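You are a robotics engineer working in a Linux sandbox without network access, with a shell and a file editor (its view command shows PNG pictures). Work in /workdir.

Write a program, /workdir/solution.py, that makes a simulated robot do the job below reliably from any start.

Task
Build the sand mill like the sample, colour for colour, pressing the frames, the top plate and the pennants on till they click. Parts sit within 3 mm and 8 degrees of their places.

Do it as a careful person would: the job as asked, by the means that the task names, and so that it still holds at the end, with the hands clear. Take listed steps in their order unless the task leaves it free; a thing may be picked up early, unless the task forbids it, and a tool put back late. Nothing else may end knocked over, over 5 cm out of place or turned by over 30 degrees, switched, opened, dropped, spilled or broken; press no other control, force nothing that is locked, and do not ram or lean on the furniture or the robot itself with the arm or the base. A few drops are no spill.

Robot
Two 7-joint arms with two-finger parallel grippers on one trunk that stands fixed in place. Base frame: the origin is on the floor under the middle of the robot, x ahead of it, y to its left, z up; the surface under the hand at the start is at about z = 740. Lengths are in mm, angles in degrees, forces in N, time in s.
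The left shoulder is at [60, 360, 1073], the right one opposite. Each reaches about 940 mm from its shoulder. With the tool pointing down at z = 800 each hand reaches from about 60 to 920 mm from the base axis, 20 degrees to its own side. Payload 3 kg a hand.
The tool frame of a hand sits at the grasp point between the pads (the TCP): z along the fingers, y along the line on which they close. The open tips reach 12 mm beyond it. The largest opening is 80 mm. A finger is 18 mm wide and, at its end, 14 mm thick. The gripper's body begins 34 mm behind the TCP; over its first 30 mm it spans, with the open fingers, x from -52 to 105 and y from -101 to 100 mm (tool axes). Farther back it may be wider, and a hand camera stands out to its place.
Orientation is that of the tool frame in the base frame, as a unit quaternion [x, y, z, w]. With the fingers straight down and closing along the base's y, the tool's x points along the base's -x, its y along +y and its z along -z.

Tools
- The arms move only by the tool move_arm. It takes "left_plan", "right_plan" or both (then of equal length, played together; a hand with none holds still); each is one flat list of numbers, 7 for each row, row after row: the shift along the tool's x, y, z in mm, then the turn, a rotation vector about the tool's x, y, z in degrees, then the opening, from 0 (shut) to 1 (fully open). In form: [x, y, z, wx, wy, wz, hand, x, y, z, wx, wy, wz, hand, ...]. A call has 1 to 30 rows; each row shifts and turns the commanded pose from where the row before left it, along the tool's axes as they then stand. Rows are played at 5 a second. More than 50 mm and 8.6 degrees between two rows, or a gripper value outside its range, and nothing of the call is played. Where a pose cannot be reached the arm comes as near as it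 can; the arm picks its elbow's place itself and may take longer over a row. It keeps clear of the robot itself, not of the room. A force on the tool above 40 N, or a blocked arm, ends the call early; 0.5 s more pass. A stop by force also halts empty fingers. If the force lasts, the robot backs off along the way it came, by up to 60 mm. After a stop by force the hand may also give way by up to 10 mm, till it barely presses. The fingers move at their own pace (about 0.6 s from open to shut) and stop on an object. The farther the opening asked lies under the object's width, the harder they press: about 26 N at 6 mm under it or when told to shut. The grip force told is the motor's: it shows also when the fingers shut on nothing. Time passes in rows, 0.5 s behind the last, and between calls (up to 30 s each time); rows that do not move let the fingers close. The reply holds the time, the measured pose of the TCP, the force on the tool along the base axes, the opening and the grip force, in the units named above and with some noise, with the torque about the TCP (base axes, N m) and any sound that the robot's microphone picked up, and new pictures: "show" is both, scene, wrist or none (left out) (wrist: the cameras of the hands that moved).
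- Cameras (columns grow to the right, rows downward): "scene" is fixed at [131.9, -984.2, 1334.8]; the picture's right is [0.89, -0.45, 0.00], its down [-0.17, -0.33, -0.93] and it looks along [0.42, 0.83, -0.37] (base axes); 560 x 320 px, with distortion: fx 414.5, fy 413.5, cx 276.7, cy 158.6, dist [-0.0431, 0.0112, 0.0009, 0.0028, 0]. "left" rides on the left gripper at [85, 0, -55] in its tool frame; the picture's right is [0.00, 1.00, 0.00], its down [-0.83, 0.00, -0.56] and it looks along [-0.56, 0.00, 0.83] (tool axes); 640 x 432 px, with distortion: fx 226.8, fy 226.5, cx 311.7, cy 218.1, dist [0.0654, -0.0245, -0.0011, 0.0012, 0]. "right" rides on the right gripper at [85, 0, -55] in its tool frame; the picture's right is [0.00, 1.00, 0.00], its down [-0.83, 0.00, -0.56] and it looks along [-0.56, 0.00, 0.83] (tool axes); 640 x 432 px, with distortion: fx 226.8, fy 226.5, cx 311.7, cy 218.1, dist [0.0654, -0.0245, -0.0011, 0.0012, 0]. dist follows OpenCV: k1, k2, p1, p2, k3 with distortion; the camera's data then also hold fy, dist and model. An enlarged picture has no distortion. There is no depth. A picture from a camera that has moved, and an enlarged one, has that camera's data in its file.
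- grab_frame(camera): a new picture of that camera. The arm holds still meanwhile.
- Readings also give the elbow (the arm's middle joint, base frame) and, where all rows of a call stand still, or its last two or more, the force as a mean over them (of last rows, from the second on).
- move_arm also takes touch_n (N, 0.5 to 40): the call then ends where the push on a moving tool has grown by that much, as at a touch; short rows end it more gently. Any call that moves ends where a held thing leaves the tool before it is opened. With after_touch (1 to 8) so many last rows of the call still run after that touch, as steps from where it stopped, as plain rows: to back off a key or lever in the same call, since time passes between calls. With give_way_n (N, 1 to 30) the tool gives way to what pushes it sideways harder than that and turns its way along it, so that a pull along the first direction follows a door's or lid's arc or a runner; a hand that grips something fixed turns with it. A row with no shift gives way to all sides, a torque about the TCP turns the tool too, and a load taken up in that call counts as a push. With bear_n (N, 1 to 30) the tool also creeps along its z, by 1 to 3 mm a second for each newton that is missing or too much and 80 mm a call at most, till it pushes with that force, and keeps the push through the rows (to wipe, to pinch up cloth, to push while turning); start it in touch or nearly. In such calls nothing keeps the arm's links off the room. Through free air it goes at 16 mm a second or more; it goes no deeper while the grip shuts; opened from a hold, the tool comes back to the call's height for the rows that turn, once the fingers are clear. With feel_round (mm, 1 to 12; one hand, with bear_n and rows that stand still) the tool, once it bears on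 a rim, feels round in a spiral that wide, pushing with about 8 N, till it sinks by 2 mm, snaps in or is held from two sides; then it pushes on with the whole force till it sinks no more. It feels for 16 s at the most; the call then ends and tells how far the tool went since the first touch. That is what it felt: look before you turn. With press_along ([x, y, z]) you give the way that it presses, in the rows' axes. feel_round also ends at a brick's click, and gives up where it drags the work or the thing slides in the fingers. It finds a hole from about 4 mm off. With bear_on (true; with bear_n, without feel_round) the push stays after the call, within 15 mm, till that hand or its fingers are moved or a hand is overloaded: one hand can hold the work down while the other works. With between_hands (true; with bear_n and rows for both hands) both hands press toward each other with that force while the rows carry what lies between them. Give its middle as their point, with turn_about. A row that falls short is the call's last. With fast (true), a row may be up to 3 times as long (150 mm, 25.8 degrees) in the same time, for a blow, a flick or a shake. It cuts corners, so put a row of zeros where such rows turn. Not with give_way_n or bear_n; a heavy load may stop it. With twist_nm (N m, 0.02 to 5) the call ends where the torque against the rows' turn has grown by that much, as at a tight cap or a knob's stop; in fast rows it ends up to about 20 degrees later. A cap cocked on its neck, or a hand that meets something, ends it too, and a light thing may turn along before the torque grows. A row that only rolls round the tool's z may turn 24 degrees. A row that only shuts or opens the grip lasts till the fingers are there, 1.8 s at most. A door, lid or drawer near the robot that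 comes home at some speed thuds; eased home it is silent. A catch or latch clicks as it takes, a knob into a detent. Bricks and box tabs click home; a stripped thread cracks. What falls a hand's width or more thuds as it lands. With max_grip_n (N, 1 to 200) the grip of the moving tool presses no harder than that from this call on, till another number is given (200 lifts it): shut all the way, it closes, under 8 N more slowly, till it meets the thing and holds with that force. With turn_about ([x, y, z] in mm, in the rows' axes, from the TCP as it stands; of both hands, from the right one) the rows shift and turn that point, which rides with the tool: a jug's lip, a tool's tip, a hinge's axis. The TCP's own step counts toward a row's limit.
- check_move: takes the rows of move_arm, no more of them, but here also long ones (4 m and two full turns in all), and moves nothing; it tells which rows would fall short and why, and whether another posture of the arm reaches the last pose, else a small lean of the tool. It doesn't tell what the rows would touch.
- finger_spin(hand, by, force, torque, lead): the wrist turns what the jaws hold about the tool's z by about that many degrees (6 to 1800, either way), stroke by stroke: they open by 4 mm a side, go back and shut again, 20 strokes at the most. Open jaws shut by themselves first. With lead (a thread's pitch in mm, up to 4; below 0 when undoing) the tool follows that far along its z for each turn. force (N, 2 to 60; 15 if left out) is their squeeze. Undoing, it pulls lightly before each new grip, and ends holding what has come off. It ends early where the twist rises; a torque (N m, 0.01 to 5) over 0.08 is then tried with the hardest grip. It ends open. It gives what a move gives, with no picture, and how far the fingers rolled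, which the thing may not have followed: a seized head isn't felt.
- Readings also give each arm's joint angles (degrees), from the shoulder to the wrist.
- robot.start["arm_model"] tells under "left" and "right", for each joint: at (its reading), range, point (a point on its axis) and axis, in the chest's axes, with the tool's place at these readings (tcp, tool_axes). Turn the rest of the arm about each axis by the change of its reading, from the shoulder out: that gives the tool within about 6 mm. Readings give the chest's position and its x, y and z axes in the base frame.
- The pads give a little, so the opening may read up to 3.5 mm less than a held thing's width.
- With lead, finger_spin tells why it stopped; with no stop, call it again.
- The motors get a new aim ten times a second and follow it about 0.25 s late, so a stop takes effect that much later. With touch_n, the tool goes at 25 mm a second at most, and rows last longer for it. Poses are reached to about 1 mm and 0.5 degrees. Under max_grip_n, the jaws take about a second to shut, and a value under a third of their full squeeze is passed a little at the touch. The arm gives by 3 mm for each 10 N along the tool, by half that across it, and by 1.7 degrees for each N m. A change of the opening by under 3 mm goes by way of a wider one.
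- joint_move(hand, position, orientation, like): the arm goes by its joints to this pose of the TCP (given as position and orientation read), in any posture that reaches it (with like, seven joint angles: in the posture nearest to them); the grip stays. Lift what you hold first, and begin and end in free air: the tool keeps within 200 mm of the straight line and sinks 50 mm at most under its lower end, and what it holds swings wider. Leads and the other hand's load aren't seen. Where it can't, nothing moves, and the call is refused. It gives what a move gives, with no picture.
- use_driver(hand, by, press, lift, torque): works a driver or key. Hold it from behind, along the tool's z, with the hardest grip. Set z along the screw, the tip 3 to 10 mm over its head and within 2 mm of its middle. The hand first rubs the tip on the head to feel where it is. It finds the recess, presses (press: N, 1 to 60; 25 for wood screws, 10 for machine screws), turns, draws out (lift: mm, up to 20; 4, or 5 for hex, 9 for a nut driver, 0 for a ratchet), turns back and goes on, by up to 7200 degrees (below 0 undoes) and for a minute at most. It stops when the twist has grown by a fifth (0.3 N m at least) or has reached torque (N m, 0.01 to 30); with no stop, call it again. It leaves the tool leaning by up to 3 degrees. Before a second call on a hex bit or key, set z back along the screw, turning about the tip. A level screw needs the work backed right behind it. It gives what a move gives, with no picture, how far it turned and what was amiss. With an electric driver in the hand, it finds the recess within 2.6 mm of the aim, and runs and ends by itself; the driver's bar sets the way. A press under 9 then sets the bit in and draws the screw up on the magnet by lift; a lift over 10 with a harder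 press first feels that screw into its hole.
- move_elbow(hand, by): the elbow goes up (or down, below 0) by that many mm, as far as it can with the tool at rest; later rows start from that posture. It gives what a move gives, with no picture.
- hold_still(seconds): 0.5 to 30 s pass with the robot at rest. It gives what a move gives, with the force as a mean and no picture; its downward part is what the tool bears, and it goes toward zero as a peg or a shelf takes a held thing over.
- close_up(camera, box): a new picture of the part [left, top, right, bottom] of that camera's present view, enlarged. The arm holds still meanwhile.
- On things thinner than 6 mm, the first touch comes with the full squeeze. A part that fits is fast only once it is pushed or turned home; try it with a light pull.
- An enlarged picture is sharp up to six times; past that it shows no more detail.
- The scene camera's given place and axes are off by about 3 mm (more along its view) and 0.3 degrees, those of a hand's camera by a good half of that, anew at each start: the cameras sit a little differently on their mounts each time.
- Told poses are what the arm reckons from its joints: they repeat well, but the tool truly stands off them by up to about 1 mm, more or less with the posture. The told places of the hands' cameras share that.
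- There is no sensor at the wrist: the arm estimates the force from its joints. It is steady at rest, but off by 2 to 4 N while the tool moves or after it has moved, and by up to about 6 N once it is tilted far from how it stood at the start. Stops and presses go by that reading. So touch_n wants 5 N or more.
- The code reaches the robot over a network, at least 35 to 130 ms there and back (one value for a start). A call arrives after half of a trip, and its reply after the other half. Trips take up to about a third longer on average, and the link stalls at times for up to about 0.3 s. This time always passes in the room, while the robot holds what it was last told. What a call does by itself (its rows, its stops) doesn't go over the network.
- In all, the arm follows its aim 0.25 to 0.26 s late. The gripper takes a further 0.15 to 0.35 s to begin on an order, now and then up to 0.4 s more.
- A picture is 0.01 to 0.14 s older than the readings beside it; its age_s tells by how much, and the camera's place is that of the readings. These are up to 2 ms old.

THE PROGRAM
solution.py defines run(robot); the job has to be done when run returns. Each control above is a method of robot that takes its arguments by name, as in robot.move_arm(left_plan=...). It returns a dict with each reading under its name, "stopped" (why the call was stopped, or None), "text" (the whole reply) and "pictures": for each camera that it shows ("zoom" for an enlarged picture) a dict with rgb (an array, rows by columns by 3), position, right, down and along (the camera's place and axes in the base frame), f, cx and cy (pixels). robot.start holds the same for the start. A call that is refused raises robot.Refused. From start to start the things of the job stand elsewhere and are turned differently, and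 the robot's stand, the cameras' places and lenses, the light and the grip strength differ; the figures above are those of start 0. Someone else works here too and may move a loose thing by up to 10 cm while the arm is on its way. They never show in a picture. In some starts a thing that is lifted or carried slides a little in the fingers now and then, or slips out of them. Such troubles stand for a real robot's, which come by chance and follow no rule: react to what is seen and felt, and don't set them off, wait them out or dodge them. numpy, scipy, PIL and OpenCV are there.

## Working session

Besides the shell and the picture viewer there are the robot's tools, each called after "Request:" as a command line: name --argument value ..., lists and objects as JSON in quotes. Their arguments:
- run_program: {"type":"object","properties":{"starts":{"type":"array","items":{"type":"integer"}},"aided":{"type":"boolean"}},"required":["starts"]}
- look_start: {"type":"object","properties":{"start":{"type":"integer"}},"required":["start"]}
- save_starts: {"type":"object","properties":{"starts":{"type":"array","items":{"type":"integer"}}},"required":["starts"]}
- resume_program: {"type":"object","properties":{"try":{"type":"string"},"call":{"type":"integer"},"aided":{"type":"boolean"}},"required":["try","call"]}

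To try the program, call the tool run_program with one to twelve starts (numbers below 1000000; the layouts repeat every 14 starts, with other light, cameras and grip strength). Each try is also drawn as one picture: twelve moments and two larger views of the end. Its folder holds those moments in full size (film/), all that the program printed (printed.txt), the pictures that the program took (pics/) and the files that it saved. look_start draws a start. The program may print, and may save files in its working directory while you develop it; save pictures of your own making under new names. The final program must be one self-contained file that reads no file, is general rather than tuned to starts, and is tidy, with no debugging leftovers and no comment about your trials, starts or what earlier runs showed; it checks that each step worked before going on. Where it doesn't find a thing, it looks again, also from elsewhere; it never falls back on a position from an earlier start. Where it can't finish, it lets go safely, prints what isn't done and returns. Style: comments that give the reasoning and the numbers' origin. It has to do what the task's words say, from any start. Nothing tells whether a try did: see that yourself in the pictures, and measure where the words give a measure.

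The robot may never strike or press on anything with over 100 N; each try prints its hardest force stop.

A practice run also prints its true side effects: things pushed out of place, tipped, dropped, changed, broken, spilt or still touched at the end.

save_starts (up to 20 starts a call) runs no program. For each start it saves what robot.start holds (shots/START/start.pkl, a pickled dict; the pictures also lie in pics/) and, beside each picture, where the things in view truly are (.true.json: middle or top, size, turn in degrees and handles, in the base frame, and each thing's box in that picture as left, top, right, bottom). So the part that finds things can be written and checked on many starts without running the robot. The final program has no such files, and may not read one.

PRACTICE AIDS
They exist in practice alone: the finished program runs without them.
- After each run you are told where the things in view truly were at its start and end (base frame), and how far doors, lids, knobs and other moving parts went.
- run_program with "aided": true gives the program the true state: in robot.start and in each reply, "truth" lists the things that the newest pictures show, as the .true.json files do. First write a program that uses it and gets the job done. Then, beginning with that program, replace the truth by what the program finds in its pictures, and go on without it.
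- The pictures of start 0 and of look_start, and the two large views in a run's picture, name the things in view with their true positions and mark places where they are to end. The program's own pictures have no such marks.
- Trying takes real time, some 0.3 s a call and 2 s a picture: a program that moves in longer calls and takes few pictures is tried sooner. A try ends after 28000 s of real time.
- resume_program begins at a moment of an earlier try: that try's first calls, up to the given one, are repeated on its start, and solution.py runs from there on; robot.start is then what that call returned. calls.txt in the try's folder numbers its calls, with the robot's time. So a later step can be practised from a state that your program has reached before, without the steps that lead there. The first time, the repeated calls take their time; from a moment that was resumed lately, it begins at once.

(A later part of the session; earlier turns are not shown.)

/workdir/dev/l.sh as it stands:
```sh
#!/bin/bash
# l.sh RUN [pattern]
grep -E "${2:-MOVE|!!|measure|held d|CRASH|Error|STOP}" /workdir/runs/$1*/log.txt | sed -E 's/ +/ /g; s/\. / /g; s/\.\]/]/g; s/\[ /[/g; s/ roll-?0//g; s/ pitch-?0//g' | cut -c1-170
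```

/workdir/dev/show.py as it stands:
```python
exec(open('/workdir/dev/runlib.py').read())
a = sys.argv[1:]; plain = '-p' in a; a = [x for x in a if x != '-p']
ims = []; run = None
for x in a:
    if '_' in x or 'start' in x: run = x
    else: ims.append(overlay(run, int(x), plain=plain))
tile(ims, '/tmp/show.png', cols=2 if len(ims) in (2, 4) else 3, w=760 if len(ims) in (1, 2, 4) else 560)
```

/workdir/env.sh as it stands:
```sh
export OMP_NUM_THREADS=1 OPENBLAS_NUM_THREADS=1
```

Request:
run_program --starts '[0,1,2,3,4,5,6,7]' --aided true

```text
start 0: the program ran to its end; ended at 1088 s after 767 calls; force stops 0; side effects: none; picture: runs/046_start0/film.png
truly, at the start (base frame, mm): white catch pan middle [632.0, 7.0, 758.0], turned 154.0 degrees; purple pail middle [623.0, -82.0, 759.0], turned -141.0 degrees; yellow mill wheel middle [767.0, 258.0, 770.0], turned -90.0 degrees; pink mill wheel middle [678.0, 269.0, 770.0], turned 143.0 degrees; orange mill wheel middle [767.0, 158.0, 770.0], turned -90.0 degrees; yellow hopper middle [740.0, -202.0, 773.0], turned -90.0 degrees; green sieve middle [711.0, -124.0, 760.0], turned -159.0 degrees; blue frame middle [865.0, 148.0, 781.0], turned 100.0 degrees; red frame middle [885.0, 27.0, 781.0], turned 32.0 degrees; green frame middle [911.0, 252.0, 777.0], turned 93.0 degrees; white top plate middle [680.0, 115.0, 761.0], turned -90.0 degrees; red pennant middle [618.0, -135.0, 770.0], turned 87.0 degrees; red pennant middle [650.0, -227.0, 782.0], turned -50.0 degrees; paddle wheel axle middle [725.0, -359.0, 770.0], turned -90.0 degrees; sample mill middle [843.0, -161.0, 878.0], turned -90.0 degrees; steel weight middle [695.0, -468.0, 757.0], turned -86.0 degrees
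truly, at the end (base frame, mm): white catch pan middle [766.0, 49.0, 765.0], turned -89.0 degrees; purple pail middle [792.0, -76.0, 767.0], turned -70.0 degrees; yellow mill wheel middle [766.0, 51.0, 805.0], turned 90.0 degrees; pink mill wheel middle [766.0, 50.0, 857.0], turned 90.0 degrees; orange mill wheel middle [765.0, 50.0, 909.0], turned 91.0 degrees; yellow hopper middle [765.0, 49.0, 952.0], turned -75.0 degrees; green sieve middle [765.0, 49.0, 974.0], turned -144.0 degrees; blue frame middle [765.0, 50.0, 805.0], turned 90.0 degrees; red frame middle [765.0, 50.0, 857.0], turned 90.0 degrees; green frame middle [765.0, 50.0, 909.0], turned 91.0 degrees; white top plate middle [765.0, 50.0, 941.0], turned 90.0 degrees; red pennant middle [766.0, -1.0, 973.0], turned -89.0 degrees; red pennant middle [765.0, 87.0, 973.0], turned -88.0 degrees

start 1: the program ran to its end; ended at 900 s after 714 calls; force stops 0; side effects: none; picture: runs/046_start1/film.png
truly, at the start (base frame, mm): white catch pan middle [580.0, -147.0, 757.0], turned -99.0 degrees; purple pail middle [648.0, -171.0, 766.0], turned 89.0 degrees; yellow mill wheel middle [717.0, 108.0, 770.0], turned -90.0 degrees; pink mill wheel middle [601.0, 127.0, 770.0], turned 113.0 degrees; orange mill wheel middle [717.0, 8.0, 770.0], turned -90.0 degrees; yellow hopper middle [654.0, -354.0, 772.0], turned -88.0 degrees; green sieve middle [682.0, -257.0, 760.0], turned -90.0 degrees; blue frame middle [843.0, 17.0, 781.0], turned -64.0 degrees; red frame middle [814.0, -153.0, 781.0], turned 103.0 degrees; green frame middle [834.0, 134.0, 781.0], turned -129.0 degrees; white top plate middle [621.0, 16.0, 761.0], turned 31.0 degrees; red pennant middle [589.0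, -264.0, 782.0], turned -151.0 degrees; red pennant middle [571.0, -364.0, 770.0], turned 157.0 degrees; sample mill middle [793.0, -311.0, 878.0], turned -90.0 degrees; teal mill foot middle [715.0, -121.0, 767.0], turned -90.0 degrees; mill work board middle [718.0, -120.0, 751.0], turned -90.0 degrees
truly, at the end (base frame, mm): white catch pan middle [714.0, -100.0, 765.0], turned -90.0 degrees; purple pail middle [716.0, -163.0, 771.0], turned 91.0 degrees; yellow mill wheel middle [715.0, -100.0, 805.0], turned -90.0 degrees; pink mill wheel middle [715.0, -101.0, 857.0], turned 90.0 degrees; orange mill wheel middle [715.0, -99.0, 909.0], turned -90.0 degrees; yellow hopper middle [715.0, -100.0, 952.0], turned -88.0 degrees; green sieve middle [715.0, -100.0, 974.0], turned -90.0 degrees; blue frame middle [715.0, -100.0, 805.0], turned -90.0 degrees; red frame middle [715.0, -100.0, 857.0], turned 90.0 degrees; green frame middle [715.0, -100.0, 909.0], turned -90.0 degrees; white top plate middle [715.0, -100.0, 941.0], turned -90.0 degrees; red pennant middle [715.0, -151.0, 973.0], turned -90.0 degrees; red pennant middle [715.0, -63.0, 973.0], turned -89.0 degrees

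start 2: the program ran to its end; ended at 1383 s after 800 calls; force stops 0; side effects: mill top on the floor; picture: runs/046_start2/film.png
truly, at the start (base frame, mm): white catch pan middle [598.0, -43.0, 760.0], turned 38.0 degrees; purple pail middle [566.0, -142.0, 754.0], turned 21.0 degrees; yellow mill wheel middle [717.0, 208.0, 770.0], turned -90.0 degrees; pink mill wheel middle [634.0, 185.0, 770.0], turned -90.0 degrees; orange mill wheel middle [717.0, 108.0, 770.0], turned -90.0 degrees; yellow hopper middle [690.0, -252.0, 773.0], turned -90.0 degrees; green sieve middle [682.0, -157.0, 760.0], turned -90.0 degrees; blue frame middle [844.0, 108.0, 781.0], turned -150.0 degrees; red frame middle [812.0, 0.0, 781.0], turned -90.0 degrees; green frame middle [790.0, 221.0, 781.0], turned -30.0 degrees; white top plate middle [630.0, 65.0, 761.0], turned -90.0 degrees; red pennant middle [834.0, -83.0, 782.0], turned -16.0 degrees; red pennant middle [620.0, -255.0, 782.0], turned -90.0 degrees; sample mill middle [793.0, -211.0, 878.0], turned -90.0 degrees; teal mill foot middle [715.0, -21.0, 767.0], turned -90.0 degrees; mill work board middle [718.0, -20.0, 751.0], turned -90.0 degrees
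truly, at the end (base frame, mm): white catch pan middle [716.0, -1.0, 765.0], turned 90.0 degrees; purple pail middle [715.0, -64.0, 771.0], turned 163.0 degrees; yellow mill wheel middle [715.0, -1.0, 805.0], turned -89.0 degrees; pink mill wheel middle [715.0, -1.0, 857.0], turned 90.0 degrees; orange mill wheel middle [715.0, 0.0, 909.0], turned -91.0 degrees; yellow hopper middle [690.0, -252.0, 773.0], turned -90.0 degrees; green sieve middle [774.0, 147.0, 760.0], turned 1.0 degrees; blue frame middle [715.0, -1.0, 805.0], turned 91.0 degrees; red frame middle [715.0, -1.0, 857.0], turned 90.0 degrees; green frame middle [715.0, -1.0, 909.0], turned -90.0 degrees; white top plate middle [291.0, -33.0, 9.0], turned -137.0 degrees; red pennant middle [630.0, -40.0, 782.0], turned -2.0 degrees; red pennant middle [620.0, -255.0, 782.0], turned -90.0 degrees

start 3: the program ran to its end; ended at 1221 s after 881 calls; force stops 0; side effects: none; picture: runs/046_start3/film.png
truly, at the start (base frame, mm): white catch pan middle [585.0, -133.0, 759.0], turned -122.0 degrees; purple pail middle [571.0, 66.0, 754.0], turned -19.0 degrees; yellow mill wheel middle [717.0, 208.0, 770.0], turned -90.0 degrees; pink mill wheel middle [617.0, 243.0, 770.0], turned -45.0 degrees; orange mill wheel middle [717.0, 108.0, 770.0], turned -90.0 degrees; yellow hopper middle [690.0, -252.0, 773.0], turned -90.0 degrees; green sieve middle [701.0, -126.0, 760.0], turned 0.0 degrees; blue frame middle [834.0, 115.0, 781.0], turned -145.0 degrees; red frame middle [861.0, -10.0, 777.0], turned 82.0 degrees; green frame middle [837.0, 226.0, 781.0], turned -75.0 degrees; white top plate middle [630.0, 65.0, 761.0], turned -90.0 degrees; red pennant middle [796.0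, -106.0, 782.0], turned 62.0 degrees; red pennant middle [607.0, -249.0, 782.0], turned 9.0 degrees; sample mill middle [793.0, -211.0, 878.0], turned -90.0 degrees; paddle wheel axle middle [675.0, -409.0, 770.0], turned -90.0 degrees; teal mill foot middle [715.0, -21.0, 767.0], turned -90.0 degrees
truly, at the end (base frame, mm): white catch pan middle [715.0, 0.0, 765.0], turned -90.0 degrees; purple pail middle [715.0, -64.0, 771.0], turned -99.0 degrees; yellow mill wheel middle [715.0, -1.0, 805.0], turned -89.0 degrees; pink mill wheel middle [716.0, 0.0, 857.0], turned -90.0 degrees; orange mill wheel middle [715.0, -2.0, 909.0], turned -90.0 degrees; yellow hopper middle [715.0, -1.0, 952.0], turned 109.0 degrees; green sieve middle [715.0, -1.0, 974.0], turned -12.0 degrees; blue frame middle [715.0, 0.0, 805.0], turned -90.0 degrees; red frame middle [715.0, 0.0, 857.0], turned 90.0 degrees; green frame middle [715.0, 0.0, 909.0], turned -90.0 degrees; white top plate middle [715.0, 0.0, 941.0], turned -90.0 degrees; red pennant middle [716.0, -51.0, 973.0], turned -89.0 degrees; red pennant middle [715.0, 37.0, 973.0], turned -90.0 degrees

start 4: the program ran to its end; ended at 889 s after 688 calls; force stops 0; side effects: none; picture: runs/046_start4/film.png
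truly, at the start (base frame, mm): white catch pan middle [600.0, -166.0, 760.0], turned -45.0 degrees; purple pail middle [502.0, -117.0, 754.0], turned -54.0 degrees; yellow mill wheel middle [502.0, 88.0, 770.0], turned -45.0 degrees; pink mill wheel middle [374.0, -9.0, 758.0], turned -56.0 degrees; orange mill wheel middle [572.0, 18.0, 770.0], turned -45.0 degrees; yellow hopper middle [808.0, -256.0, 773.0], turned -45.0 degrees; green sieve middle [745.0, -190.0, 760.0], turned 140.0 degrees; blue frame middle [637.0, 84.0, 776.0], turned 131.0 degrees; red frame middle [774.0, -9.0, 781.0], turned 143.0 degrees; green frame middle [548.0, 167.0, 781.0], turned -72.0 degrees; white top plate middle [541.0, -74.0, 761.0], turned -45.0 degrees; red pennant middle [750.0, -327.0, 782.0], turned 135.0 degrees; red pennant middle [679.0, -220.0, 782.0], turned -39.0 degrees; teal mill foot middle [662.0, -75.0, 767.0], turned -45.0 degrees; mill work board middle [663.0, -73.0, 751.0], turned -45.0 degrees; sample mill middle [852.0, -155.0, 878.0], turned -45.0 degrees
truly, at the end (base frame, mm): white catch pan middle [647.0, -60.0, 765.0], turned -44.0 degrees; purple pail middle [692.0, -105.0, 771.0], turned -6.0 degrees; yellow mill wheel middle [646.0, -60.0, 805.0], turned -45.0 degrees; pink mill wheel middle [646.0, -59.0, 857.0], turned -45.0 degrees; orange mill wheel middle [647.0, -60.0, 909.0], turned -45.0 degrees; yellow hopper middle [647.0, -61.0, 952.0], turned -45.0 degrees; green sieve middle [647.0, -61.0, 974.0], turned -160.0 degrees; blue frame middle [647.0, -60.0, 805.0], turned -45.0 degrees; red frame middle [647.0, -60.0, 857.0], turned 135.0 degrees; green frame middle [647.0, -60.0, 909.0], turned -45.0 degrees; white top plate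 middle [647.0, -60.0, 941.0], turned -45.0 degrees; red pennant middle [621.0, -34.0, 973.0], turned -44.0 degrees; red pennant middle [683.0, -96.0, 973.0], turned -45.0 degrees

start 5: the program ran to its end; ended at 918 s after 701 calls; force stops 0; side effects: none; picture: runs/046_start5/film.png
truly, at the start (base frame, mm): white catch pan middle [630.0, -95.0, 760.0], turned -2.0 degrees; purple pail middle [874.0, -138.0, 754.0], turned -46.0 degrees; yellow mill wheel middle [717.0, 158.0, 770.0], turned -90.0 degrees; pink mill wheel middle [639.0, 191.0, 770.0], turned -92.0 degrees; orange mill wheel middle [717.0, 58.0, 770.0], turned -90.0 degrees; yellow hopper middle [690.0, -302.0, 773.0], turned -90.0 degrees; green sieve middle [682.0, -207.0, 760.0], turned -90.0 degrees; blue frame middle [854.0, 72.0, 779.0], turned 168.0 degrees; red frame middle [794.0, -99.0, 781.0], turned -93.0 degrees; green frame middle [789.0, 152.0, 781.0], turned 92.0 degrees; white top plate middle [630.0, 15.0, 761.0], turned -90.0 degrees; red pennant middle [575.0, -92.0, 770.0], turned -61.0 degrees; red pennant middle [605.0, -331.0, 782.0], turned 141.0 degrees; sample mill middle [793.0, -261.0, 878.0], turned -90.0 degrees; paddle wheel axle middle [675.0, -459.0, 770.0], turned -90.0 degrees; teal mill foot middle [715.0, -71.0, 767.0], turned -90.0 degrees
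truly, at the end (base frame, mm): white catch pan middle [715.0, -50.0, 765.0], turned 90.0 degrees; purple pail middle [715.0, -114.0, 771.0], turned -119.0 degrees; yellow mill wheel middle [715.0, -51.0, 805.0], turned -91.0 degrees; pink mill wheel middle [716.0, -49.0, 857.0], turned -91.0 degrees; orange mill wheel middle [715.0, -50.0, 909.0], turned -91.0 degrees; yellow hopper middle [715.0, -49.0, 952.0], turned -90.0 degrees; green sieve middle [715.0, -49.0, 974.0], turned -75.0 degrees; blue frame middle [715.0, -50.0, 805.0], turned 89.0 degrees; red frame middle [715.0, -50.0, 857.0], turned -91.0 degrees; green frame middle [715.0, -50.0, 909.0], turned 89.0 degrees; white top plate middle [715.0, -50.0, 941.0], turned -91.0 degrees; red pennant middle [715.0, -100.0, 973.0], turned -90.0 degrees; red pennant middle [716.0, -12.0, 973.0], turned -90.0 degrees

start 6: the program ran to its end; ended at 1710 s after 769 calls; force stops 0; side effects: mill flag on the floor; picture: runs/046_start6/film.png
truly, at the start (base frame, mm): white catch pan middle [630.0, 5.0, 760.0], turned -2.0 degrees; purple pail middle [594.0, -108.0, 766.0], turned -54.0 degrees; yellow mill wheel middle [717.0, 258.0, 770.0], turned -90.0 degrees; pink mill wheel middle [622.0, 261.0, 770.0], turned 5.0 degrees; orange mill wheel middle [757.0, 160.0, 770.0], turned 60.0 degrees; yellow hopper middle [690.0, -202.0, 773.0], turned -90.0 degrees; green sieve middle [689.0, -114.0, 760.0], turned -170.0 degrees; blue frame middle [839.0, 158.0, 781.0], turned -100.0 degrees; red frame middle [858.0, 44.0, 778.0], turned -66.0 degrees; green frame middle [859.0, 279.0, 778.0], turned 180.0 degrees; white top plate middle [630.0, 115.0, 761.0], turned -90.0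 degrees; red pennant middle [579.0, 121.0, 770.0], turned 108.0 degrees; red pennant middle [783.0, -38.0, 782.0], turned 126.0 degrees; sample mill middle [793.0, -161.0, 878.0], turned -90.0 degrees; paddle wheel axle middle [675.0, -359.0, 770.0], turned -90.0 degrees; steel weight middle [645.0, -468.0, 757.0], turned -86.0 degrees
truly, at the end (base frame, mm): white catch pan middle [714.0, 50.0, 765.0], turned -90.0 degrees; purple pail middle [715.0, -13.0, 771.0], turned 26.0 degrees; yellow mill wheel middle [715.0, 50.0, 805.0], turned -90.0 degrees; pink mill wheel middle [714.0, 50.0, 857.0], turned 90.0 degrees; orange mill wheel middle [714.0, 49.0, 909.0], turned 89.0 degrees; yellow hopper middle [714.0, 51.0, 952.0], turned -90.0 degrees; green sieve middle [715.0, 51.0, 974.0], turned -125.0 degrees; blue frame middle [715.0, 50.0, 805.0], turned -90.0 degrees; red frame middle [715.0, 50.0, 857.0], turned -90.0 degrees; green frame middle [715.0, 50.0, 909.0], turned 89.0 degrees; white top plate middle [715.0, 50.0, 941.0], turned -91.0 degrees; red pennant middle [556.0, 28.0, 5.0], turned -176.0 degrees; red pennant middle [715.0, 87.0, 973.0], turned -92.0 degrees

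start 7: the program ran to its end; ended at 1944 s after 877 calls; force stops 0; side effects: mill flag on the floor; picture: runs/046_start7/film.png
truly, at the start (base frame, mm): white catch pan middle [736.0, -342.0, 756.0], turned 56.0 degrees; purple pail middle [717.0, 98.0, 754.0], turned 43.0 degrees; yellow mill wheel middle [471.0, 109.0, 770.0], turned 33.0 degrees; pink mill wheel middle [459.0, 14.0, 770.0], turned -45.0 degrees; orange mill wheel middle [522.0, 71.0, 770.0], turned -138.0 degrees; yellow hopper middle [808.0, -256.0, 773.0], turned -45.0 degrees; green sieve middle [735.0, -194.0, 760.0], turned -45.0 degrees; blue frame middle [627.0, 49.0, 781.0], turned -117.0 degrees; red frame middle [740.0, -16.0, 781.0], turned -126.0 degrees; green frame middle [567.0, 185.0, 781.0], turned -176.0 degrees; white top plate middle [527.0, -34.0, 761.0], turned -137.0 degrees; red pennant middle [604.0, -210.0, 770.0], turned 139.0 degrees; red pennant middle [785.0, -61.0, 782.0], turned -92.0 degrees; teal mill foot middle [662.0, -75.0, 767.0], turned -45.0 degrees; sample mill middle [852.0, -155.0, 878.0], turned -45.0 degrees; mill work board middle [663.0, -72.0, 751.0], turned -45.0 degrees
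truly, at the end (base frame, mm): white catch pan middle [648.0, -60.0, 765.0], turned 136.0 degrees; purple pail middle [854.0, -38.0, 755.0], turned -110.0 degrees; yellow mill wheel middle [647.0, -59.0, 805.0], turned 135.0 degrees; pink mill wheel middle [647.0, -60.0, 857.0], turned -45.0 degrees; orange mill wheel middle [648.0, -59.0, 909.0], turned -45.0 degrees; yellow hopper middle [648.0, -60.0, 952.0], turned -118.0 degrees; green sieve middle [649.0, -60.0, 974.0], turned 15.0 degrees; blue frame middle [647.0, -60.0, 805.0], turned -45.0 degrees; red frame middle [647.0, -60.0, 857.0], turned -45.0 degrees; green frame middle [647.0, -60.0, 909.0], turned 135.0 degrees; white top plate middle [647.0, -60.0, 941.0], turned -44.0 degrees; red pennant middle [784.0, -138.0, 5.0], turned -133.0 degrees; red pennant middle [621.0, -33.0, 973.0], turned -42.0 degrees
```

```bash
cd /workdir && for s in 0 1 2 3 4 5 6 7; do echo "== $s"; dev/l.sh 046_start$s 'DROP|!!|CRASH' | grep -v "practice drop" | sed -E 's/^\[[0-9]+s c([0-9]+) p([0-9]+)\]/p\2/; s/stopped in row.*left the tool.*/SLIP/' | cut -c1-80 | tr '\n' ';'; echo; done
```

```text
== 0
p38 DROP purple pail [52 -30 70] yaw13 pitch17 roll6;p44 !! purple pail: it has moved;p54 !! purple pail: it has moved;p60 !! purple pail: it has moved;p66 !! purple pail: it has moved;p84 DROP yellow wheel [-230 2 78] yaw90;p114 DROP orange wheel [15 -68 255] yaw60;p143 DROP red pennant [170 -147 71] yaw82;p162 !! Not done: the purple pail is not in its place;
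== 1
p38 DROP purple pail [47 -36 70] yaw163;p47 !! purple pail: it has moved;p69 DROP red frame [8 78 83] yaw103;p76 !! red frame: it has moved;p103 DROP orange wheel [-149 53 231] yaw18 pitch-7 roll13;p134 DROP red pennant [90 -71 285] yaw145;p154 !! The sand mill is built.;
== 2
p37 DROP purple pail [42 -1 144] yaw165;p62 DROP blue frame [-114 102 94] yaw120 pitch20;p93 DROP pink wheel [-169 -66 178] yaw90 pitch7;p114 !! orange wheel: SLIP;p130 DROP white top plate [-88 -56 279] yaw-0;p191 !! white top plate: it was not found;p205 !! white top plate: it has moved;p216 !! white top plate: it has moved;p223 !! white top plate: it has moved;p229 !! white top plate: it has moved;p241 !! Not done: the white top plate is not in its place; the yellow hopper is ;
== 3
p32 !! white pan: it has moved;p42 DROP purple pail [25 -18 81] yaw-6 pitch10;p53 !! purple pail: it has moved;p60 !! purple pail: it has moved;p76 !! blue frame: SLIP;p84 DROP blue frame [-105 63 112] yaw-77;p112 DROP green frame [-148 68 165] yaw99 pitch10;p120 !! green frame: SLIP;p147 DROP yellow hopper [99 -12 257] yaw135;p159 !! yellow hopper: the fingers missed it;p192 !! The sand mill is built.;
== 4
p37 DROP purple pail [29 -16 81] yaw159;p63 DROP red frame [7 107 81] yaw98;p92 DROP orange wheel [-131 69 200] yaw114;p119 DROP red pennant [80 -58 256] yaw169;p139 !! The sand mill is built.;
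== 5
p42 DROP purple pail [35 152 140] yaw105 pitch25 roll-18;p59 DROP yellow wheel [-127 2 125] yaw90 pitch5;p91 DROP orange wheel [-12 -52 256] yaw-1;p118 DROP red pennant [19 -64 261] yaw178;p142 !! The sand mill is built.;
== 6
p37 DROP purple pail [65 -28 70] yaw15;p64 DROP yellow wheel [-228 3 75] yaw90;p91 DROP orange wheel [-212 70 63] yaw6 pitch18 roll1;p118 DROP red pennant [-85 -133 284] yaw139;p135 !! red pennant: it was not found;p151 !! red pennant: it was not found;p169 !! red pennant: it was not found;p187 !! red pennant: it was not found;p201 !! Not done: the red pennant is not in its place;
== 7
p44 DROP purple pail [-114 146 145] yaw105 pitch25 roll-9;p56 !! purple pail: no grasp is within reach;p60 !! purple pail: no grasp is within reach;p65 !! purple pail: no grasp is within reach;p70 !! purple pail: no grasp is within reach;p81 DROP blue frame [-20 -34 88] yaw103;p109 DROP green frame [-155 45 170] yaw23;p141 DROP yellow hopper [119 -15 258] yaw105;p146 !! yellow hopper: the fingers missed it;p173 !! red pennant: it was not found;p190 !! red pennant: it was not found;p206 !! red pennant: it was not found;p221 !! red pennant: it was not found;p234 !! Not done: the purple pail is not in its place; the red pennant is not in;
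```

```bash
cd /workdir && . ./env.sh; dev/l.sh 046_start0 'pail' | sed -n '6,40p'; echo; dev/l.sh 046_start7 'pennant|hopper|heard' | grep -A14 "DROP yellow"; python3 dev/show.py 046_start0 42 44 54 60 66 046_start7 146
```

```text
[146s c88 p38] DROP purple pail [52 -30 70] yaw13 pitch17 roll6
[150s c91 p38] !! purple pail: practice drop
[159s c97 p39] identify [69 -13 15] 35 -> purple pail 0.69 [56.8 -26.2 32.3] y-16.4 t144.6 err[5.4 5.3 -2.1] 1.0s
[159s c98 p40] identify [58 -18 21] 12 -> purple pail 0.52 [59.8 -13.2 4.8] y-4.4 t22.0 err[5.6 5.4 -5.2] 0.6s
[187s c114 p43] MOVE purple pail seat right cost 1.9 w32 s0 [56 -22 29] yaw-113 pitch-12 -> [43 -1 31] yaw180 pitch10
[196s c118 p44] identify [58 -18 18] 15 -> purple pail 0.53 [49.2 -22.4 4.8] y-2.6 t21.5 err[-0.4 -3.4 -5.2] 1.2s
[196s c118 p44] measure purple pail [49.2 -22.4 4.8] y-2.6 t21.5 moved[-10.6 -9.2 -0 ] s0.53 err[-0.4 -3.4 -5.2]
[196s c118 p44] !! purple pail: it has moved
[208s c125 p46] identify [52 -27 18] 15 -> purple pail 0.53 [56.7 -30.5 31.7] y-22.8 t140.7 err[5.7 1.8 -2.1] 0.8s
[208s c125 p46] measure purple pail [56.7 -30.5 31.7] y-22.8 t140.7 moved[7.5 -8.1 26.9] s0.53 err[5.7 1.8 -2.1]
[245s c142 p53] MOVE purple pail ASIDE right cost 27.5 w29 s0 [57 -25 30] yaw-97 pitch11 -> [30 -106 17] yaw-120 pitch-44
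[255s c147 p54] identify [58 -22 21] 15 -> purple pail 0.60 [49.6 -17.9 10.1] y-14.0 t22.8 err[0.1 0.8 0 ] 0.3s
[255s c147 p54] measure purple pail [49.6 -17.9 10.1] y-14.0 t22.8 moved[-7.1 12.6 -21.6] s0.66 err[0.1 0.8 0 ]
[255s c147 p54] !! purple pail: it has moved
[269s c155 p56] identify [52 -23 23] 15 -> purple pail 0.58 [56.3 -30.1 32.4] y-12.8 t143.3 err[6.1 1.6 -1.9] 0.6s
[269s c155 p56] measure purple pail [56.3 -30.1 32.4] y-12.8 t143.3 moved[6.7 -12.1 22.2] s0.58 err[6.1 1.6 -1.9]
[305s c168 p59] MOVE purple pail ASIDE right cost 27.6 w29 s0 [57 -26 30] yaw77 pitch-3 -> [39 -91 25] yaw-120 pitch30
[312s c171 p60] identify [58 -22 21] 15 -> purple pail 0.62 [52.5 -32.3 39.2] y-103.8 t140.9 err[3.5 -0.6 5.3] 0.9s
[312s c171 p60] measure purple pail [52.5 -32.3 39.2] y-103.8 t140.9 moved[-3.8 -2.3 6.8] s0.68 err[3.5 -0.6 5.3]
[312s c171 p60] !! purple pail: it has moved
[353s c188 p65] MOVE purple pail ASIDE right cost 27.1 w29 s0 [55 -28 37] yaw59 pitch-12 roll9 -> [39 -91 26] yaw-120 pitch20
[359s c191 p66] identify [56 -24 28] 15 -> purple pail 0.70 [53.3 -14 5.6] y11.2 t26.7 err[2.2 3.3 -4.9] 0.3s
[359s c191 p66] measure purple pail [53.3 -14 5.6] y11.2 t26.7 moved[0.9 18.3 -33.5] s0.70 err[2.2 3.3 -4.9]
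[359s c191 p66] !! purple pail: it has moved
[723s c489 p116] measure purple pail None 
[723s c490 p117] identify [103 27 15] 35 -> purple pail 0.68 [108.6 12.5 13.6] y10.8 t84.7 err[0.5 -0.2 -0.1] 0.9s
[723s c491 p118] identify [106 26 15] 12 -> purple pail 0.62 [108.1 12.5 15.4] y12.0 t87.4 err[0.1 -0.2 1 ] 0.9s
[964s c675 p147] measure purple pail [107.6 10 14.7] y12.8 t86.9 moved[-0.5 -2.5 -0.7] s0.71 err[-0.4 -2.6 0.4]
[1088s c767 p162] !! Not done: the purple pail is not in its place

[837s c603 p141] DROP yellow hopper [119 -15 258] yaw105
[838s c604 p141] heard thud
[842s c606 p141] !! yellow hopper: practice drop
[848s c611 p142] identify [43 38 15] 35 -> yellow hopper 0.57 [56 -4 4.7] y-0.6 t29.9 err[2.2 3.9 -6.9] 1.3s
[848s c612 p143] identify [48 2 22] 12 -> yellow hopper 0.66 [55.2 -7.2 12.1] y7.0 t29.6 err[1.4 0.6 0.5] 0.5s
[858s c618 p145] MOVE yellow hopper ASIDE right cost 82.5 w54 s0 [49 2 44] yaw18 pitch-21 roll32 -> [-128 -82 34] yaw150 pitch-60
[874s c621 p146] measure yellow hopper [54.4 -7.5 11.6] y6.9 t29.7 moved[-0.8 -0.2 -0.5] s0.74 err[0.6 0.4 -0 ]
[884s c627 p146] !! yellow hopper: the fingers missed it
[890s c630 p146] heard thud, thud
[892s c633 p148] measure yellow hopper None 
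[892s c634 p149] identify [56 -137 18] 15 -> red pennant 0.05 [60 -132.8 37.7] y28.3 t107.3 err[-164 -53.7 -7.7] 3.3s
[892s c634 p149] measure red pennant None 
[892s c634 p149] identify [68 -138 15] 35 -> yellow hopper 0.73 [54.4 -115.7 11.7] y28.1 t86.5 err[1.6 0.7 -1 ] 1.2s
[892s c635 p150] identify [64 -133 13] 12 -> yellow hopper 0.75 [54.8 -115.7 12.8] y26.0 t85.6 err[1.8 0.6 0.3] 1.0s
[892s c635 p150] identify [83 102 15] 35 -> red pennant 0.21 [97.6 74.3 43.1] y143.5 t131.3 err[-98 174.6 -4.5] 5.3s
```

View /tmp/show.png

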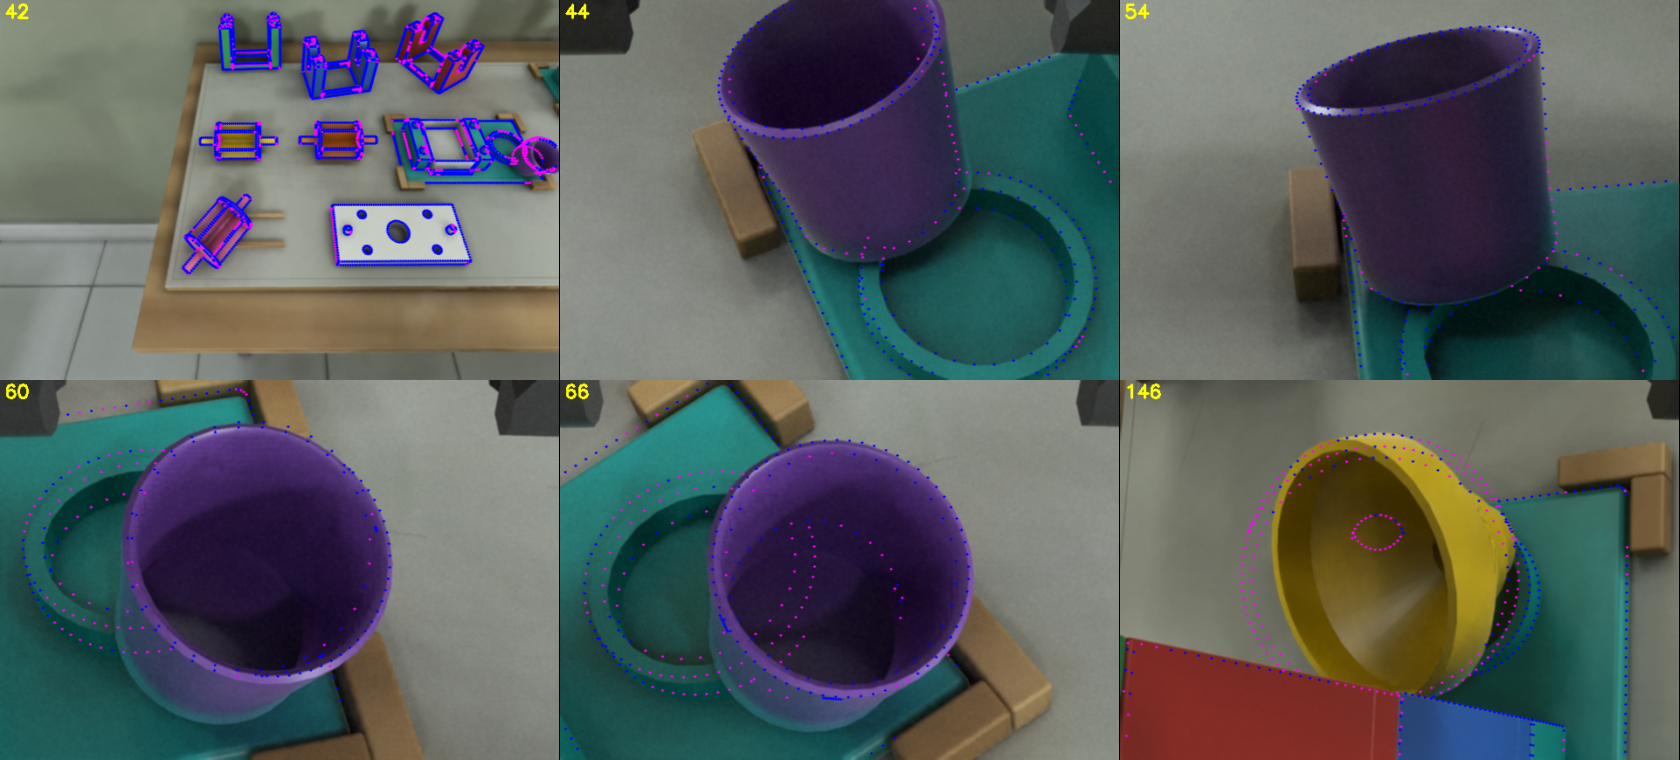

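```bash
cd /workdir && sed -n '1,34p;56,242p' src/d_find.py
```

```text
# ----------------------------------------------------------------------------------------------
# Finding the parts
# ----------------------------------------------------------------------------------------------

RESTING = (20, 20, 0.7, 15, 15, 30)                  # freedoms of a thing that lies on the floor,
STANDING = (20, 20, 0.3, 0.05, 0.05, 30)             # that stands flat on it
ROLLING = (20, 20, 0.3, 0.5, 0.5, 30)                # and of a wheel with its axle level
UNMOVED = (0.25, 0.25, 0.25, 0.3, 0.3, 3)            # of a thing that is thought to be where it was
UPRIGHT = [(0,), (15, 30)]                           # tilts to look for, in groups
TOPPLED = [(45, 60, 75, 90, 105), (120, 135, 150, 165, 180)]
SURE, LIKELY = 0.6, 0.4      # likeness: a part in its true pose gets 0.6 to 0.9, another part under 0.3


def first(pair):
    return pair[0]


def attitudes(kind, tilts):
    """Rotations, some 15 degrees apart, of a part whose z axis is tilted by these angles."""
    if kind is WHEEL:                                # it rolls, so there the axle's slope counts
        return [(turn(Z, yaw) @ turn(Y, tilt) @ turn(X, roll))[:3, :3] for tilt in tilts if tilt <= 90
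                for yaw in range(0, 360 if tilt else 180, 12) for roll in (0, 20, 40)]
    spins = [0] if kind.axis is not None else range(0, 360 // len(kind.likes),
                                                     24 if kind is PENNANT else 10)
    rotations = []
    for tilt in tilts:
        for way in np.linspace(0, 360, max(1, round(30 * np.sin(np.radians(tilt)))), endpoint=False):
            lean = turn(turn(Z, way)[:3, 0], tilt)
            rotations += [(lean @ turn(Z, spin))[:3, :3] for spin in spins]
    return rotations


def lean_of(kind, T):
    return abs(90 - angle(T[:3, 0], Z)) if kind is WHEEL else angle(T[:3, 2], Z)


def levelled(kind, T):
    """The part turned upright about its middle; a wheel, till its axle is level."""
    axis, level = (T[:3, 0], unit(T[:3, 0] * (1, 1, 0))) if kind is WHEEL else (T[:3, 2], Z)
    return about(apply(T, kind.shape.centre), swing(axis, level)) @ T


def landed(kind, T, eye):
    """The part slid along the line of sight till it rests on the floor."""
    ray = unit(apply(T, kind.shape.centre) - eye)
    low, high = -90, 90
    for _ in range(10):
        middle = (low + high) / 2
        low, high = (middle, high) if gap_below(kind, shift(middle * ray) @ T) > 0 else (low, middle)
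    return shift(low * ray) @ T


def colours_shown(view, kind, colours, T, others):
    """Whether each of the part's colours is where it belongs, from 0 to 1."""
    points, score = apply(T, kind.shape.points), 1.0
    seen = view.in_sight(points, [*others, (kind.shape, T)] if kind is PENNANT else others)
    for k, colour in enumerate(colours):
        pixels = view.project(points[seen & (kind.paint == k)])
        if len(pixels):
            tint = cv2.dilate(view.tint(('flag' if k else colour,)), np.ones((3, 3), np.uint8))
            score *= ramp(sample(tint, pixels[None]).mean(), 0.1, 0.4 if k else 0.75)
        else:
            score *= 0.3
    return score


def likeness(view, kind, colours, T, others=()):
    """How well a part in this pose explains the picture, from 0 to 1.

    Its edges and its colours must be there, and there should be no other strong edges within its
    outline, nor more of its colour right outside.
    """
    shape = kind.shape
    score = support(view, shape, colours, T, others)
    if not score:
        return 0.0
    score *= colours_shown(view, kind, colours, T, others)
    centre = apply(T, shape.centre)
    rim = np.ones((2 * int(max(2, view.scale(centre))) + 1,) * 2, np.uint8)
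    offsets = [(thing, apply(thing[1], thing[0].centre) - view.eye) for thing in list(others)]
    nearby = [(thing, offset) for thing, offset in offsets
              if norm(np.cross(unit(centre - view.eye), offset)) < thing[0].radius + shape.radius]
    in_front = [thing for thing, offset in nearby if norm(offset) < norm(centre - view.eye)]
    mask = view.outline([(shape, T)])
    within = mask > cv2.dilate(view.outline(view.hand + in_front), rim)
    known = mask | view.outline(view.hand + [thing for thing, _ in nearby])
    around = cv2.dilate(mask, rim, iterations=3) > cv2.dilate(known, rim)
    if 'white' not in colours and around.any():
        score *= 1 - min(1, 2 * view.tint(colours)[around].mean())
    drawn = np.zeros_like(mask)
    index = shape.edges_seen(apply(inv(T), view.eye))[0]
    half = shape.tangent[index] * shape.length[index, None] / 2
    lines = view.project(apply(T, np.stack([shape.edge[index] - half, shape.edge[index] + half], 1)))
    cv2.polylines(drawn, np.round(lines).astype(np.int32), False, 1, len(rim) + 1)
    strong = view.strength(np.hypot(*(norm(s[within]) for s in view.slopes))) ** 4
    stray = strong[drawn[within] == 0].sum() / (strong.sum() + 0.03 * within.sum() + 1)
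    return float(score * (1 - 0.7 * stray))


def mostly_seen(view, shape, T, others):
    return view.edges(shape, T, others)[1].sum() > 0.6 * view.edges(shape, T)[1].sum()


def shows_all_round(view, shape, colours, T, others):
    """The straight edges of the board can pass for a side or two of a white part, but not for all."""
    if not mostly_seen(view, shape, T, others):
        return False
    index, weight = view.edges(shape, T, others)
    shown, pixels = edges_shown(view, shape, colours, T, index), view.project(apply(T, shape.edge[index]))
    thirds = [np.argsort(side * pixels @ way[:2])[:len(index) // 3] for way in all_round(45) for side in SIDES]
    return all(np.average(shown[k], weights=weight[k]) > 0.45 for k in thirds)


def outshines(view, shape, T, others):
    """White plastic is 1.3 times as bright as what is round it, or tops out; a patch of board, up to 1.2 times."""
    rim = np.ones((2 * int(2 * view.scale(apply(T, shape.centre))) + 1,) * 2, np.uint8)
    mask, grey = view.outline([(shape, T)]), view.rgb.min(axis=2)
    within = grey[mask > view.outline(view.hand)]
    around = grey[cv2.dilate(mask, rim, iterations=5) > cv2.dilate(mask | view.outline(view.hand + others), rim)]
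    if not len(within) or not len(around):
        return False
    within, around = np.percentile(within, 75), np.percentile(around, 75)
    return within > np.clip(0.97 * view.full.min(), 1.05 * around, 1.24 * around)


def best_fits(view, shape, colours, guesses, others, *bounds):
    fits = [fit(view, shape, colours, T, others, *bounds) for T in guesses]
    return sorted(fits, key=lambda T: -(support(view, shape, colours, T, others) or 0))


def flag_shown(view, T, others):
    """Evidence for a pennant's flag in this pose: the mm of its outline that show, less those that do not."""
    eye = apply(inv(T), view.eye)
    index, contour = FLAG.edges_seen(eye)
    index = index[contour & (FLAG.edge[index, 0] > 5)]
    index = index[view.in_sight(apply(T, FLAG.edge[index]), [*others, (BESIDE_MAST, T)])]
    if not len(index):
        return 0.0
    outward = unit(np.cross(FLAG.tangent[index], eye - FLAG.edge[index]))
    outward *= np.sign(dot(outward, (FLAG.face_a + FLAG.face_b)[index]))[:, None]
    within, without = sample(view.tint(('flag',)),
                             [view.project(apply(T, FLAG.edge[index] + 0.6 * side * outward)) for side in SIDES])
    return (2 * edges_shown(view, FLAG, ('white', 'flag'), T, index) - 1 + within - without).sum()


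def with_flag(view, T, guess, others):
    """A pennant's pose, turned about its mast as in the guess unless the picture clearly shows another turn."""
    T = pose((swing(guess[:3, 2], T[:3, 2]) @ guess)[:3, :3], T[:3, 3])
    return max(((flag_shown(view, T @ turn(Z, spin), others) - 2 * min(abs(spin), 6), T @ turn(Z, spin))
                for spin in np.linspace(-42, 42, 57)), key=first)[1]


def refine(view, kind, colours, guess, others, *bounds):
    """Fits a part.  A pennant's turn shows in its small flag alone, so that gets a search of its own."""
    T = fit(view, kind.shape, colours, guess, others, *bounds)
    return with_flag(view, T, guess, others) if kind is PENNANT else T


def fit_seated(view, kind, colours, T, others):
    """Fits a part in its seat, where its height is known.  A pennant may have turned, a wheel rolled and slid."""
    if kind is PENNANT:
        return refine(view, kind, colours, T, others, (1, 1, 0.3, 0.5, 0.5, 10))
    guesses = [T @ shift(x * X) @ turn(X, roll) for x in (0, -2, 2) for roll in (0, 15, 30, 45)]
    return best_fits(view, kind.shape, colours, guesses if kind is WHEEL else [T], others, (5, 5, 0.7, 5, 5, 5))[0]


def settle(view, kind, colours, T, others):
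    """Refines a loose part's pose.  One picture tells little of distance and tilt, so poses in
    which it rests on the floor, or even stands flat, are tried as well and are favoured."""
    fine = (2, 1.2, 0.8, 0.6, 0.6)
    resting = refine(view, kind, colours, landed(kind, T, view.eye), others, RESTING, fine)
    options = [(-0.06, refine(view, kind, colours, T, others, FREE, fine)), (0, resting)]
    if lean_of(kind, resting) < 15:
        flat = landed(kind, levelled(kind, resting), view.eye)
        options.append((0.04, refine(view, kind, colours, flat, others,
                                     ROLLING if kind is WHEEL else STANDING, (3, *fine))))
    return max(((likeness(view, kind, colours, P, others) + favour
                 + 0.03 * min(0, gap_below(kind, P) + 4), P) for favour, P in options), key=first)


def recognise(view, kind, colours, near, others, tilts, reach):
    """The likeness and the best pose of such a part near this point."""
    best = (0.0, None)
    for group in tilts:
        guesses = sweep(view, kind.shape, colours, near, attitudes(kind, group), reach)
        tried = []
        for T in best_fits(view, kind.shape, colours, guesses[:3 + 2 * len(group)], ()):
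            if len(tried) < 2 and not any(close_to(kind, T, U, 4, 10) for U in tried):
                tried.append(T)
                best = max(best, settle(view, kind, colours, T, others), key=first)
    if kind is PLATE and best[0] > LIKELY:           # turned over, it differs by no more than its two pegs
        over = best[1] @ about(5 * Z, turn(X, 180))
        best = max(best, settle(view, kind, colours, over, others), key=first)
    return best


def spots(view, colour, others):
    """Points where the picture shows a colour that no known thing accounts for; the plainest first."""
    scale = view.scale(view.on_level(view.size / 2, 0))
    cue = view.tint((colour,)).copy()
    if colour == 'white':                            # white plastic is only a little brighter than the board
        grey = view.rgb.min(axis=2)
        board = view.outline([(BOARDS, pose())]) > 0
        plain = np.float32(board & (cue > 0.5))
        for _ in range(3):
            usual = smooth(grey * plain, 30 * scale) / (smooth(plain, 30 * scale) + 1e-6)
            plain *= np.abs(grey - usual) < 0.12 * usual
        cue[board] *= ramp(grey / (usual + 1), 1.08, 1.2)[board]
        cue *= view.outline([(TABLE_TOP, pose())])
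    rim = np.ones((2 * int(2.5 * scale) + 1,) * 2, np.uint8)
    cue[cv2.dilate(view.outline(view.hand + list(others)), rim) > 0] = 0
    cue = smooth(cue, 13 * scale)[::4, ::4]
    rows, columns = np.nonzero((cue == cv2.dilate(cue, np.ones((7, 7)))) & (cue > 0.01))
    order = np.argsort(-cue[rows, columns])
    return [view.on_level(4.0 * np.array([columns[k], rows[k]]), 15) for k in order]


def on_table(point):
    return (point[:2] > TABLE[0] - 20).all() and point[1] < TABLE[1, 1] + 50
```

```bash
cd /workdir && sed -n '/^def fit(/,$p' src/c_vision.py
```

```text
def fit(view, shape, colours, guess, others=(), freedom=FREE, reaches=(5, 4, 3, 2, 1.2, 0.8, 0.6)):
    """Moves the shape till its edges lie on those of the picture, looking ever less far (mm)."""
    T, strayed = guess, np.zeros(6)
    prior = np.diag(1 / np.square(np.r_[freedom[:3], np.radians(freedom[3:])]))
    for count, reach in enumerate(reaches):
        if count % 2 == 0:
            index, weight = view.edges(shape, T, others)
        if len(index) < 5:
            break
        points, centre = apply(T, shape.edge[index]), apply(T, shape.centre)
        scale = view.scale(centre)
        reach = max(reach, 2.5 / scale)
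        across, offset, strength = view.match(points, shape.tangent[index] @ T[:3, :3].T, colours,
                                              reach * scale)
        moved = view.project(points + 0.01 * np.eye(3)[:, None]) - view.project(points)
        by_shift = np.einsum('kij,ij->ik', moved, across) / 0.01 / scale
        J, offset, step = np.c_[by_shift, np.cross(points - centre, by_shift)], offset / scale, np.zeros(6)
        for _ in range(5):
            # An edge is good to about 0.15 mm over each 10 mm of its length: a weight of 4 to the mm.
            w = 4 * weight * strength / (1 + (3 * (offset - J @ step) / reach) ** 2) ** 2
            step = np.linalg.solve(J.T @ (J * w[:, None]) + prior, J.T @ (w * offset) - prior @ strayed)
        strayed += step
        T = shift(step[:3]) @ about(centre, pose(rotation_by(step[3:]))) @ T
    return T


def edges_shown(view, shape, colours, T, index):
    """How clearly the picture shows each of these edge samples, from 0 to 1."""
    slack = max(1.3, 0.5 * view.scale(apply(T, shape.centre)))
    _, offset, strength = view.match(apply(T, shape.edge[index]), shape.tangent[index] @ T[:3, :3].T,
                                     colours, 2 * slack)
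    return ramp(strength, 0.1, 0.45) * np.exp(-(offset / slack) ** 4)


def support(view, shape, colours, T, others=()):
    """The share of the shape's visible edges that the picture shows, or None if few are visible."""
    index, weight = view.edges(shape, T, others)
    if weight.sum() < 25:
        return None
    return float(np.average(edges_shown(view, shape, colours, T, index), weights=weight))


def direction_maps(view, colours, low, cell, cells):
    """Coarse maps of where the picture has an edge in each of eight directions, then of the colour.

    The maps begin at the pixel `low` and have `cells` cells a side, each `cell` pixels wide.
    """
    fine = min(3, int(np.ceil(cell)))
    steps = (np.arange(cells * fine) - (fine - 1) / 2) * cell / fine
    grid = low + np.stack(np.meshgrid(steps, steps), axis=-1)
    dx, dy = (sample(s, grid) for s in view.slopes)
    tint = sample(view.tint(colours), grid)
    xx, yy, xy = (dx * dx).sum(2), (dy * dy).sum(2), (dx * dy).sum(2)
    spread = np.ones((2 * fine + 1,) * 2, np.uint8)
    strength = view.strength(np.sqrt(xx + yy) - view.grain) * cv2.dilate(tint, spread)
    direction = np.arctan2(2 * xy, xx - yy) / 2
    maps = [cv2.dilate(strength * np.cos(direction - k * np.pi / 8) ** 8, spread) for k in range(8)]
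    maps = np.array([cv2.GaussianBlur(cv2.resize(m, (cells, cells), interpolation=cv2.INTER_AREA),
                                      (0, 0), 0.7) for m in maps + [tint]])
    maps[:8] -= 0.5 * maps[:8].mean(axis=0)          # clutter has edges in every direction
    return maps


def sweep(view, shape, colours, near, rotations, reach):
    """Slides the shape, in each rotation, up to `reach` mm round a point; the best poses first."""
    scale = view.scale(near)
    cell = scale * max(1.2, shape.radius / 26)
    window = 2 * int(reach * scale / cell) + 1
    cells = window + int(3.2 * shape.radius * scale / cell)
    low = view.project(near) - cell * (cells // 2)
    windows = np.lib.stride_tricks.sliding_window_view(
        direction_maps(view, colours, low, cell, cells), (window, window), axis=(1, 2))

    def corner(pixels):
        column, row = np.clip(np.round((pixels - low) / cell) - window // 2, 0, cells - window).T
        return row.astype(int), column.astype(int)

    found = []
    for rotation in rotations:
        T = pose(rotation, near - rotation @ shape.centre)
        index, weight = shape.sketch(apply(inv(T), view.eye))
        points = apply(T, shape.edge[index])
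        pixels = view.project(points)
        along = view.project(points + shape.tangent[index] @ rotation.T) - pixels
        direction = np.round(np.arctan2(along[:, 0], -along[:, 1]) * 8 / np.pi).astype(int) % 8
        weight = weight * np.minimum(1, norm(along) / scale)
        score = np.tensordot(weight, windows[(direction, *corner(pixels))], 1) / weight.sum() ** 0.75
        body = view.project(apply(T, shape.points[::len(shape.points) // 30]))
        score *= windows[(8, *corner(body))].mean(axis=0)
        best = np.unravel_index(score.argmax(), score.shape)
        found.append((score[best], T, (np.array(best[::-1]) - window // 2) * cell))
    found.sort(key=lambda entry: -entry[0])
    ray, pixel = unit(near - view.eye), view.project(near)
    return [about(view.eye, swing(ray, view.ray(pixel + moved))) @ T
            for score, T, moved in found[:20] if score > max(0.4, 0.7 * found[0][0])]
```

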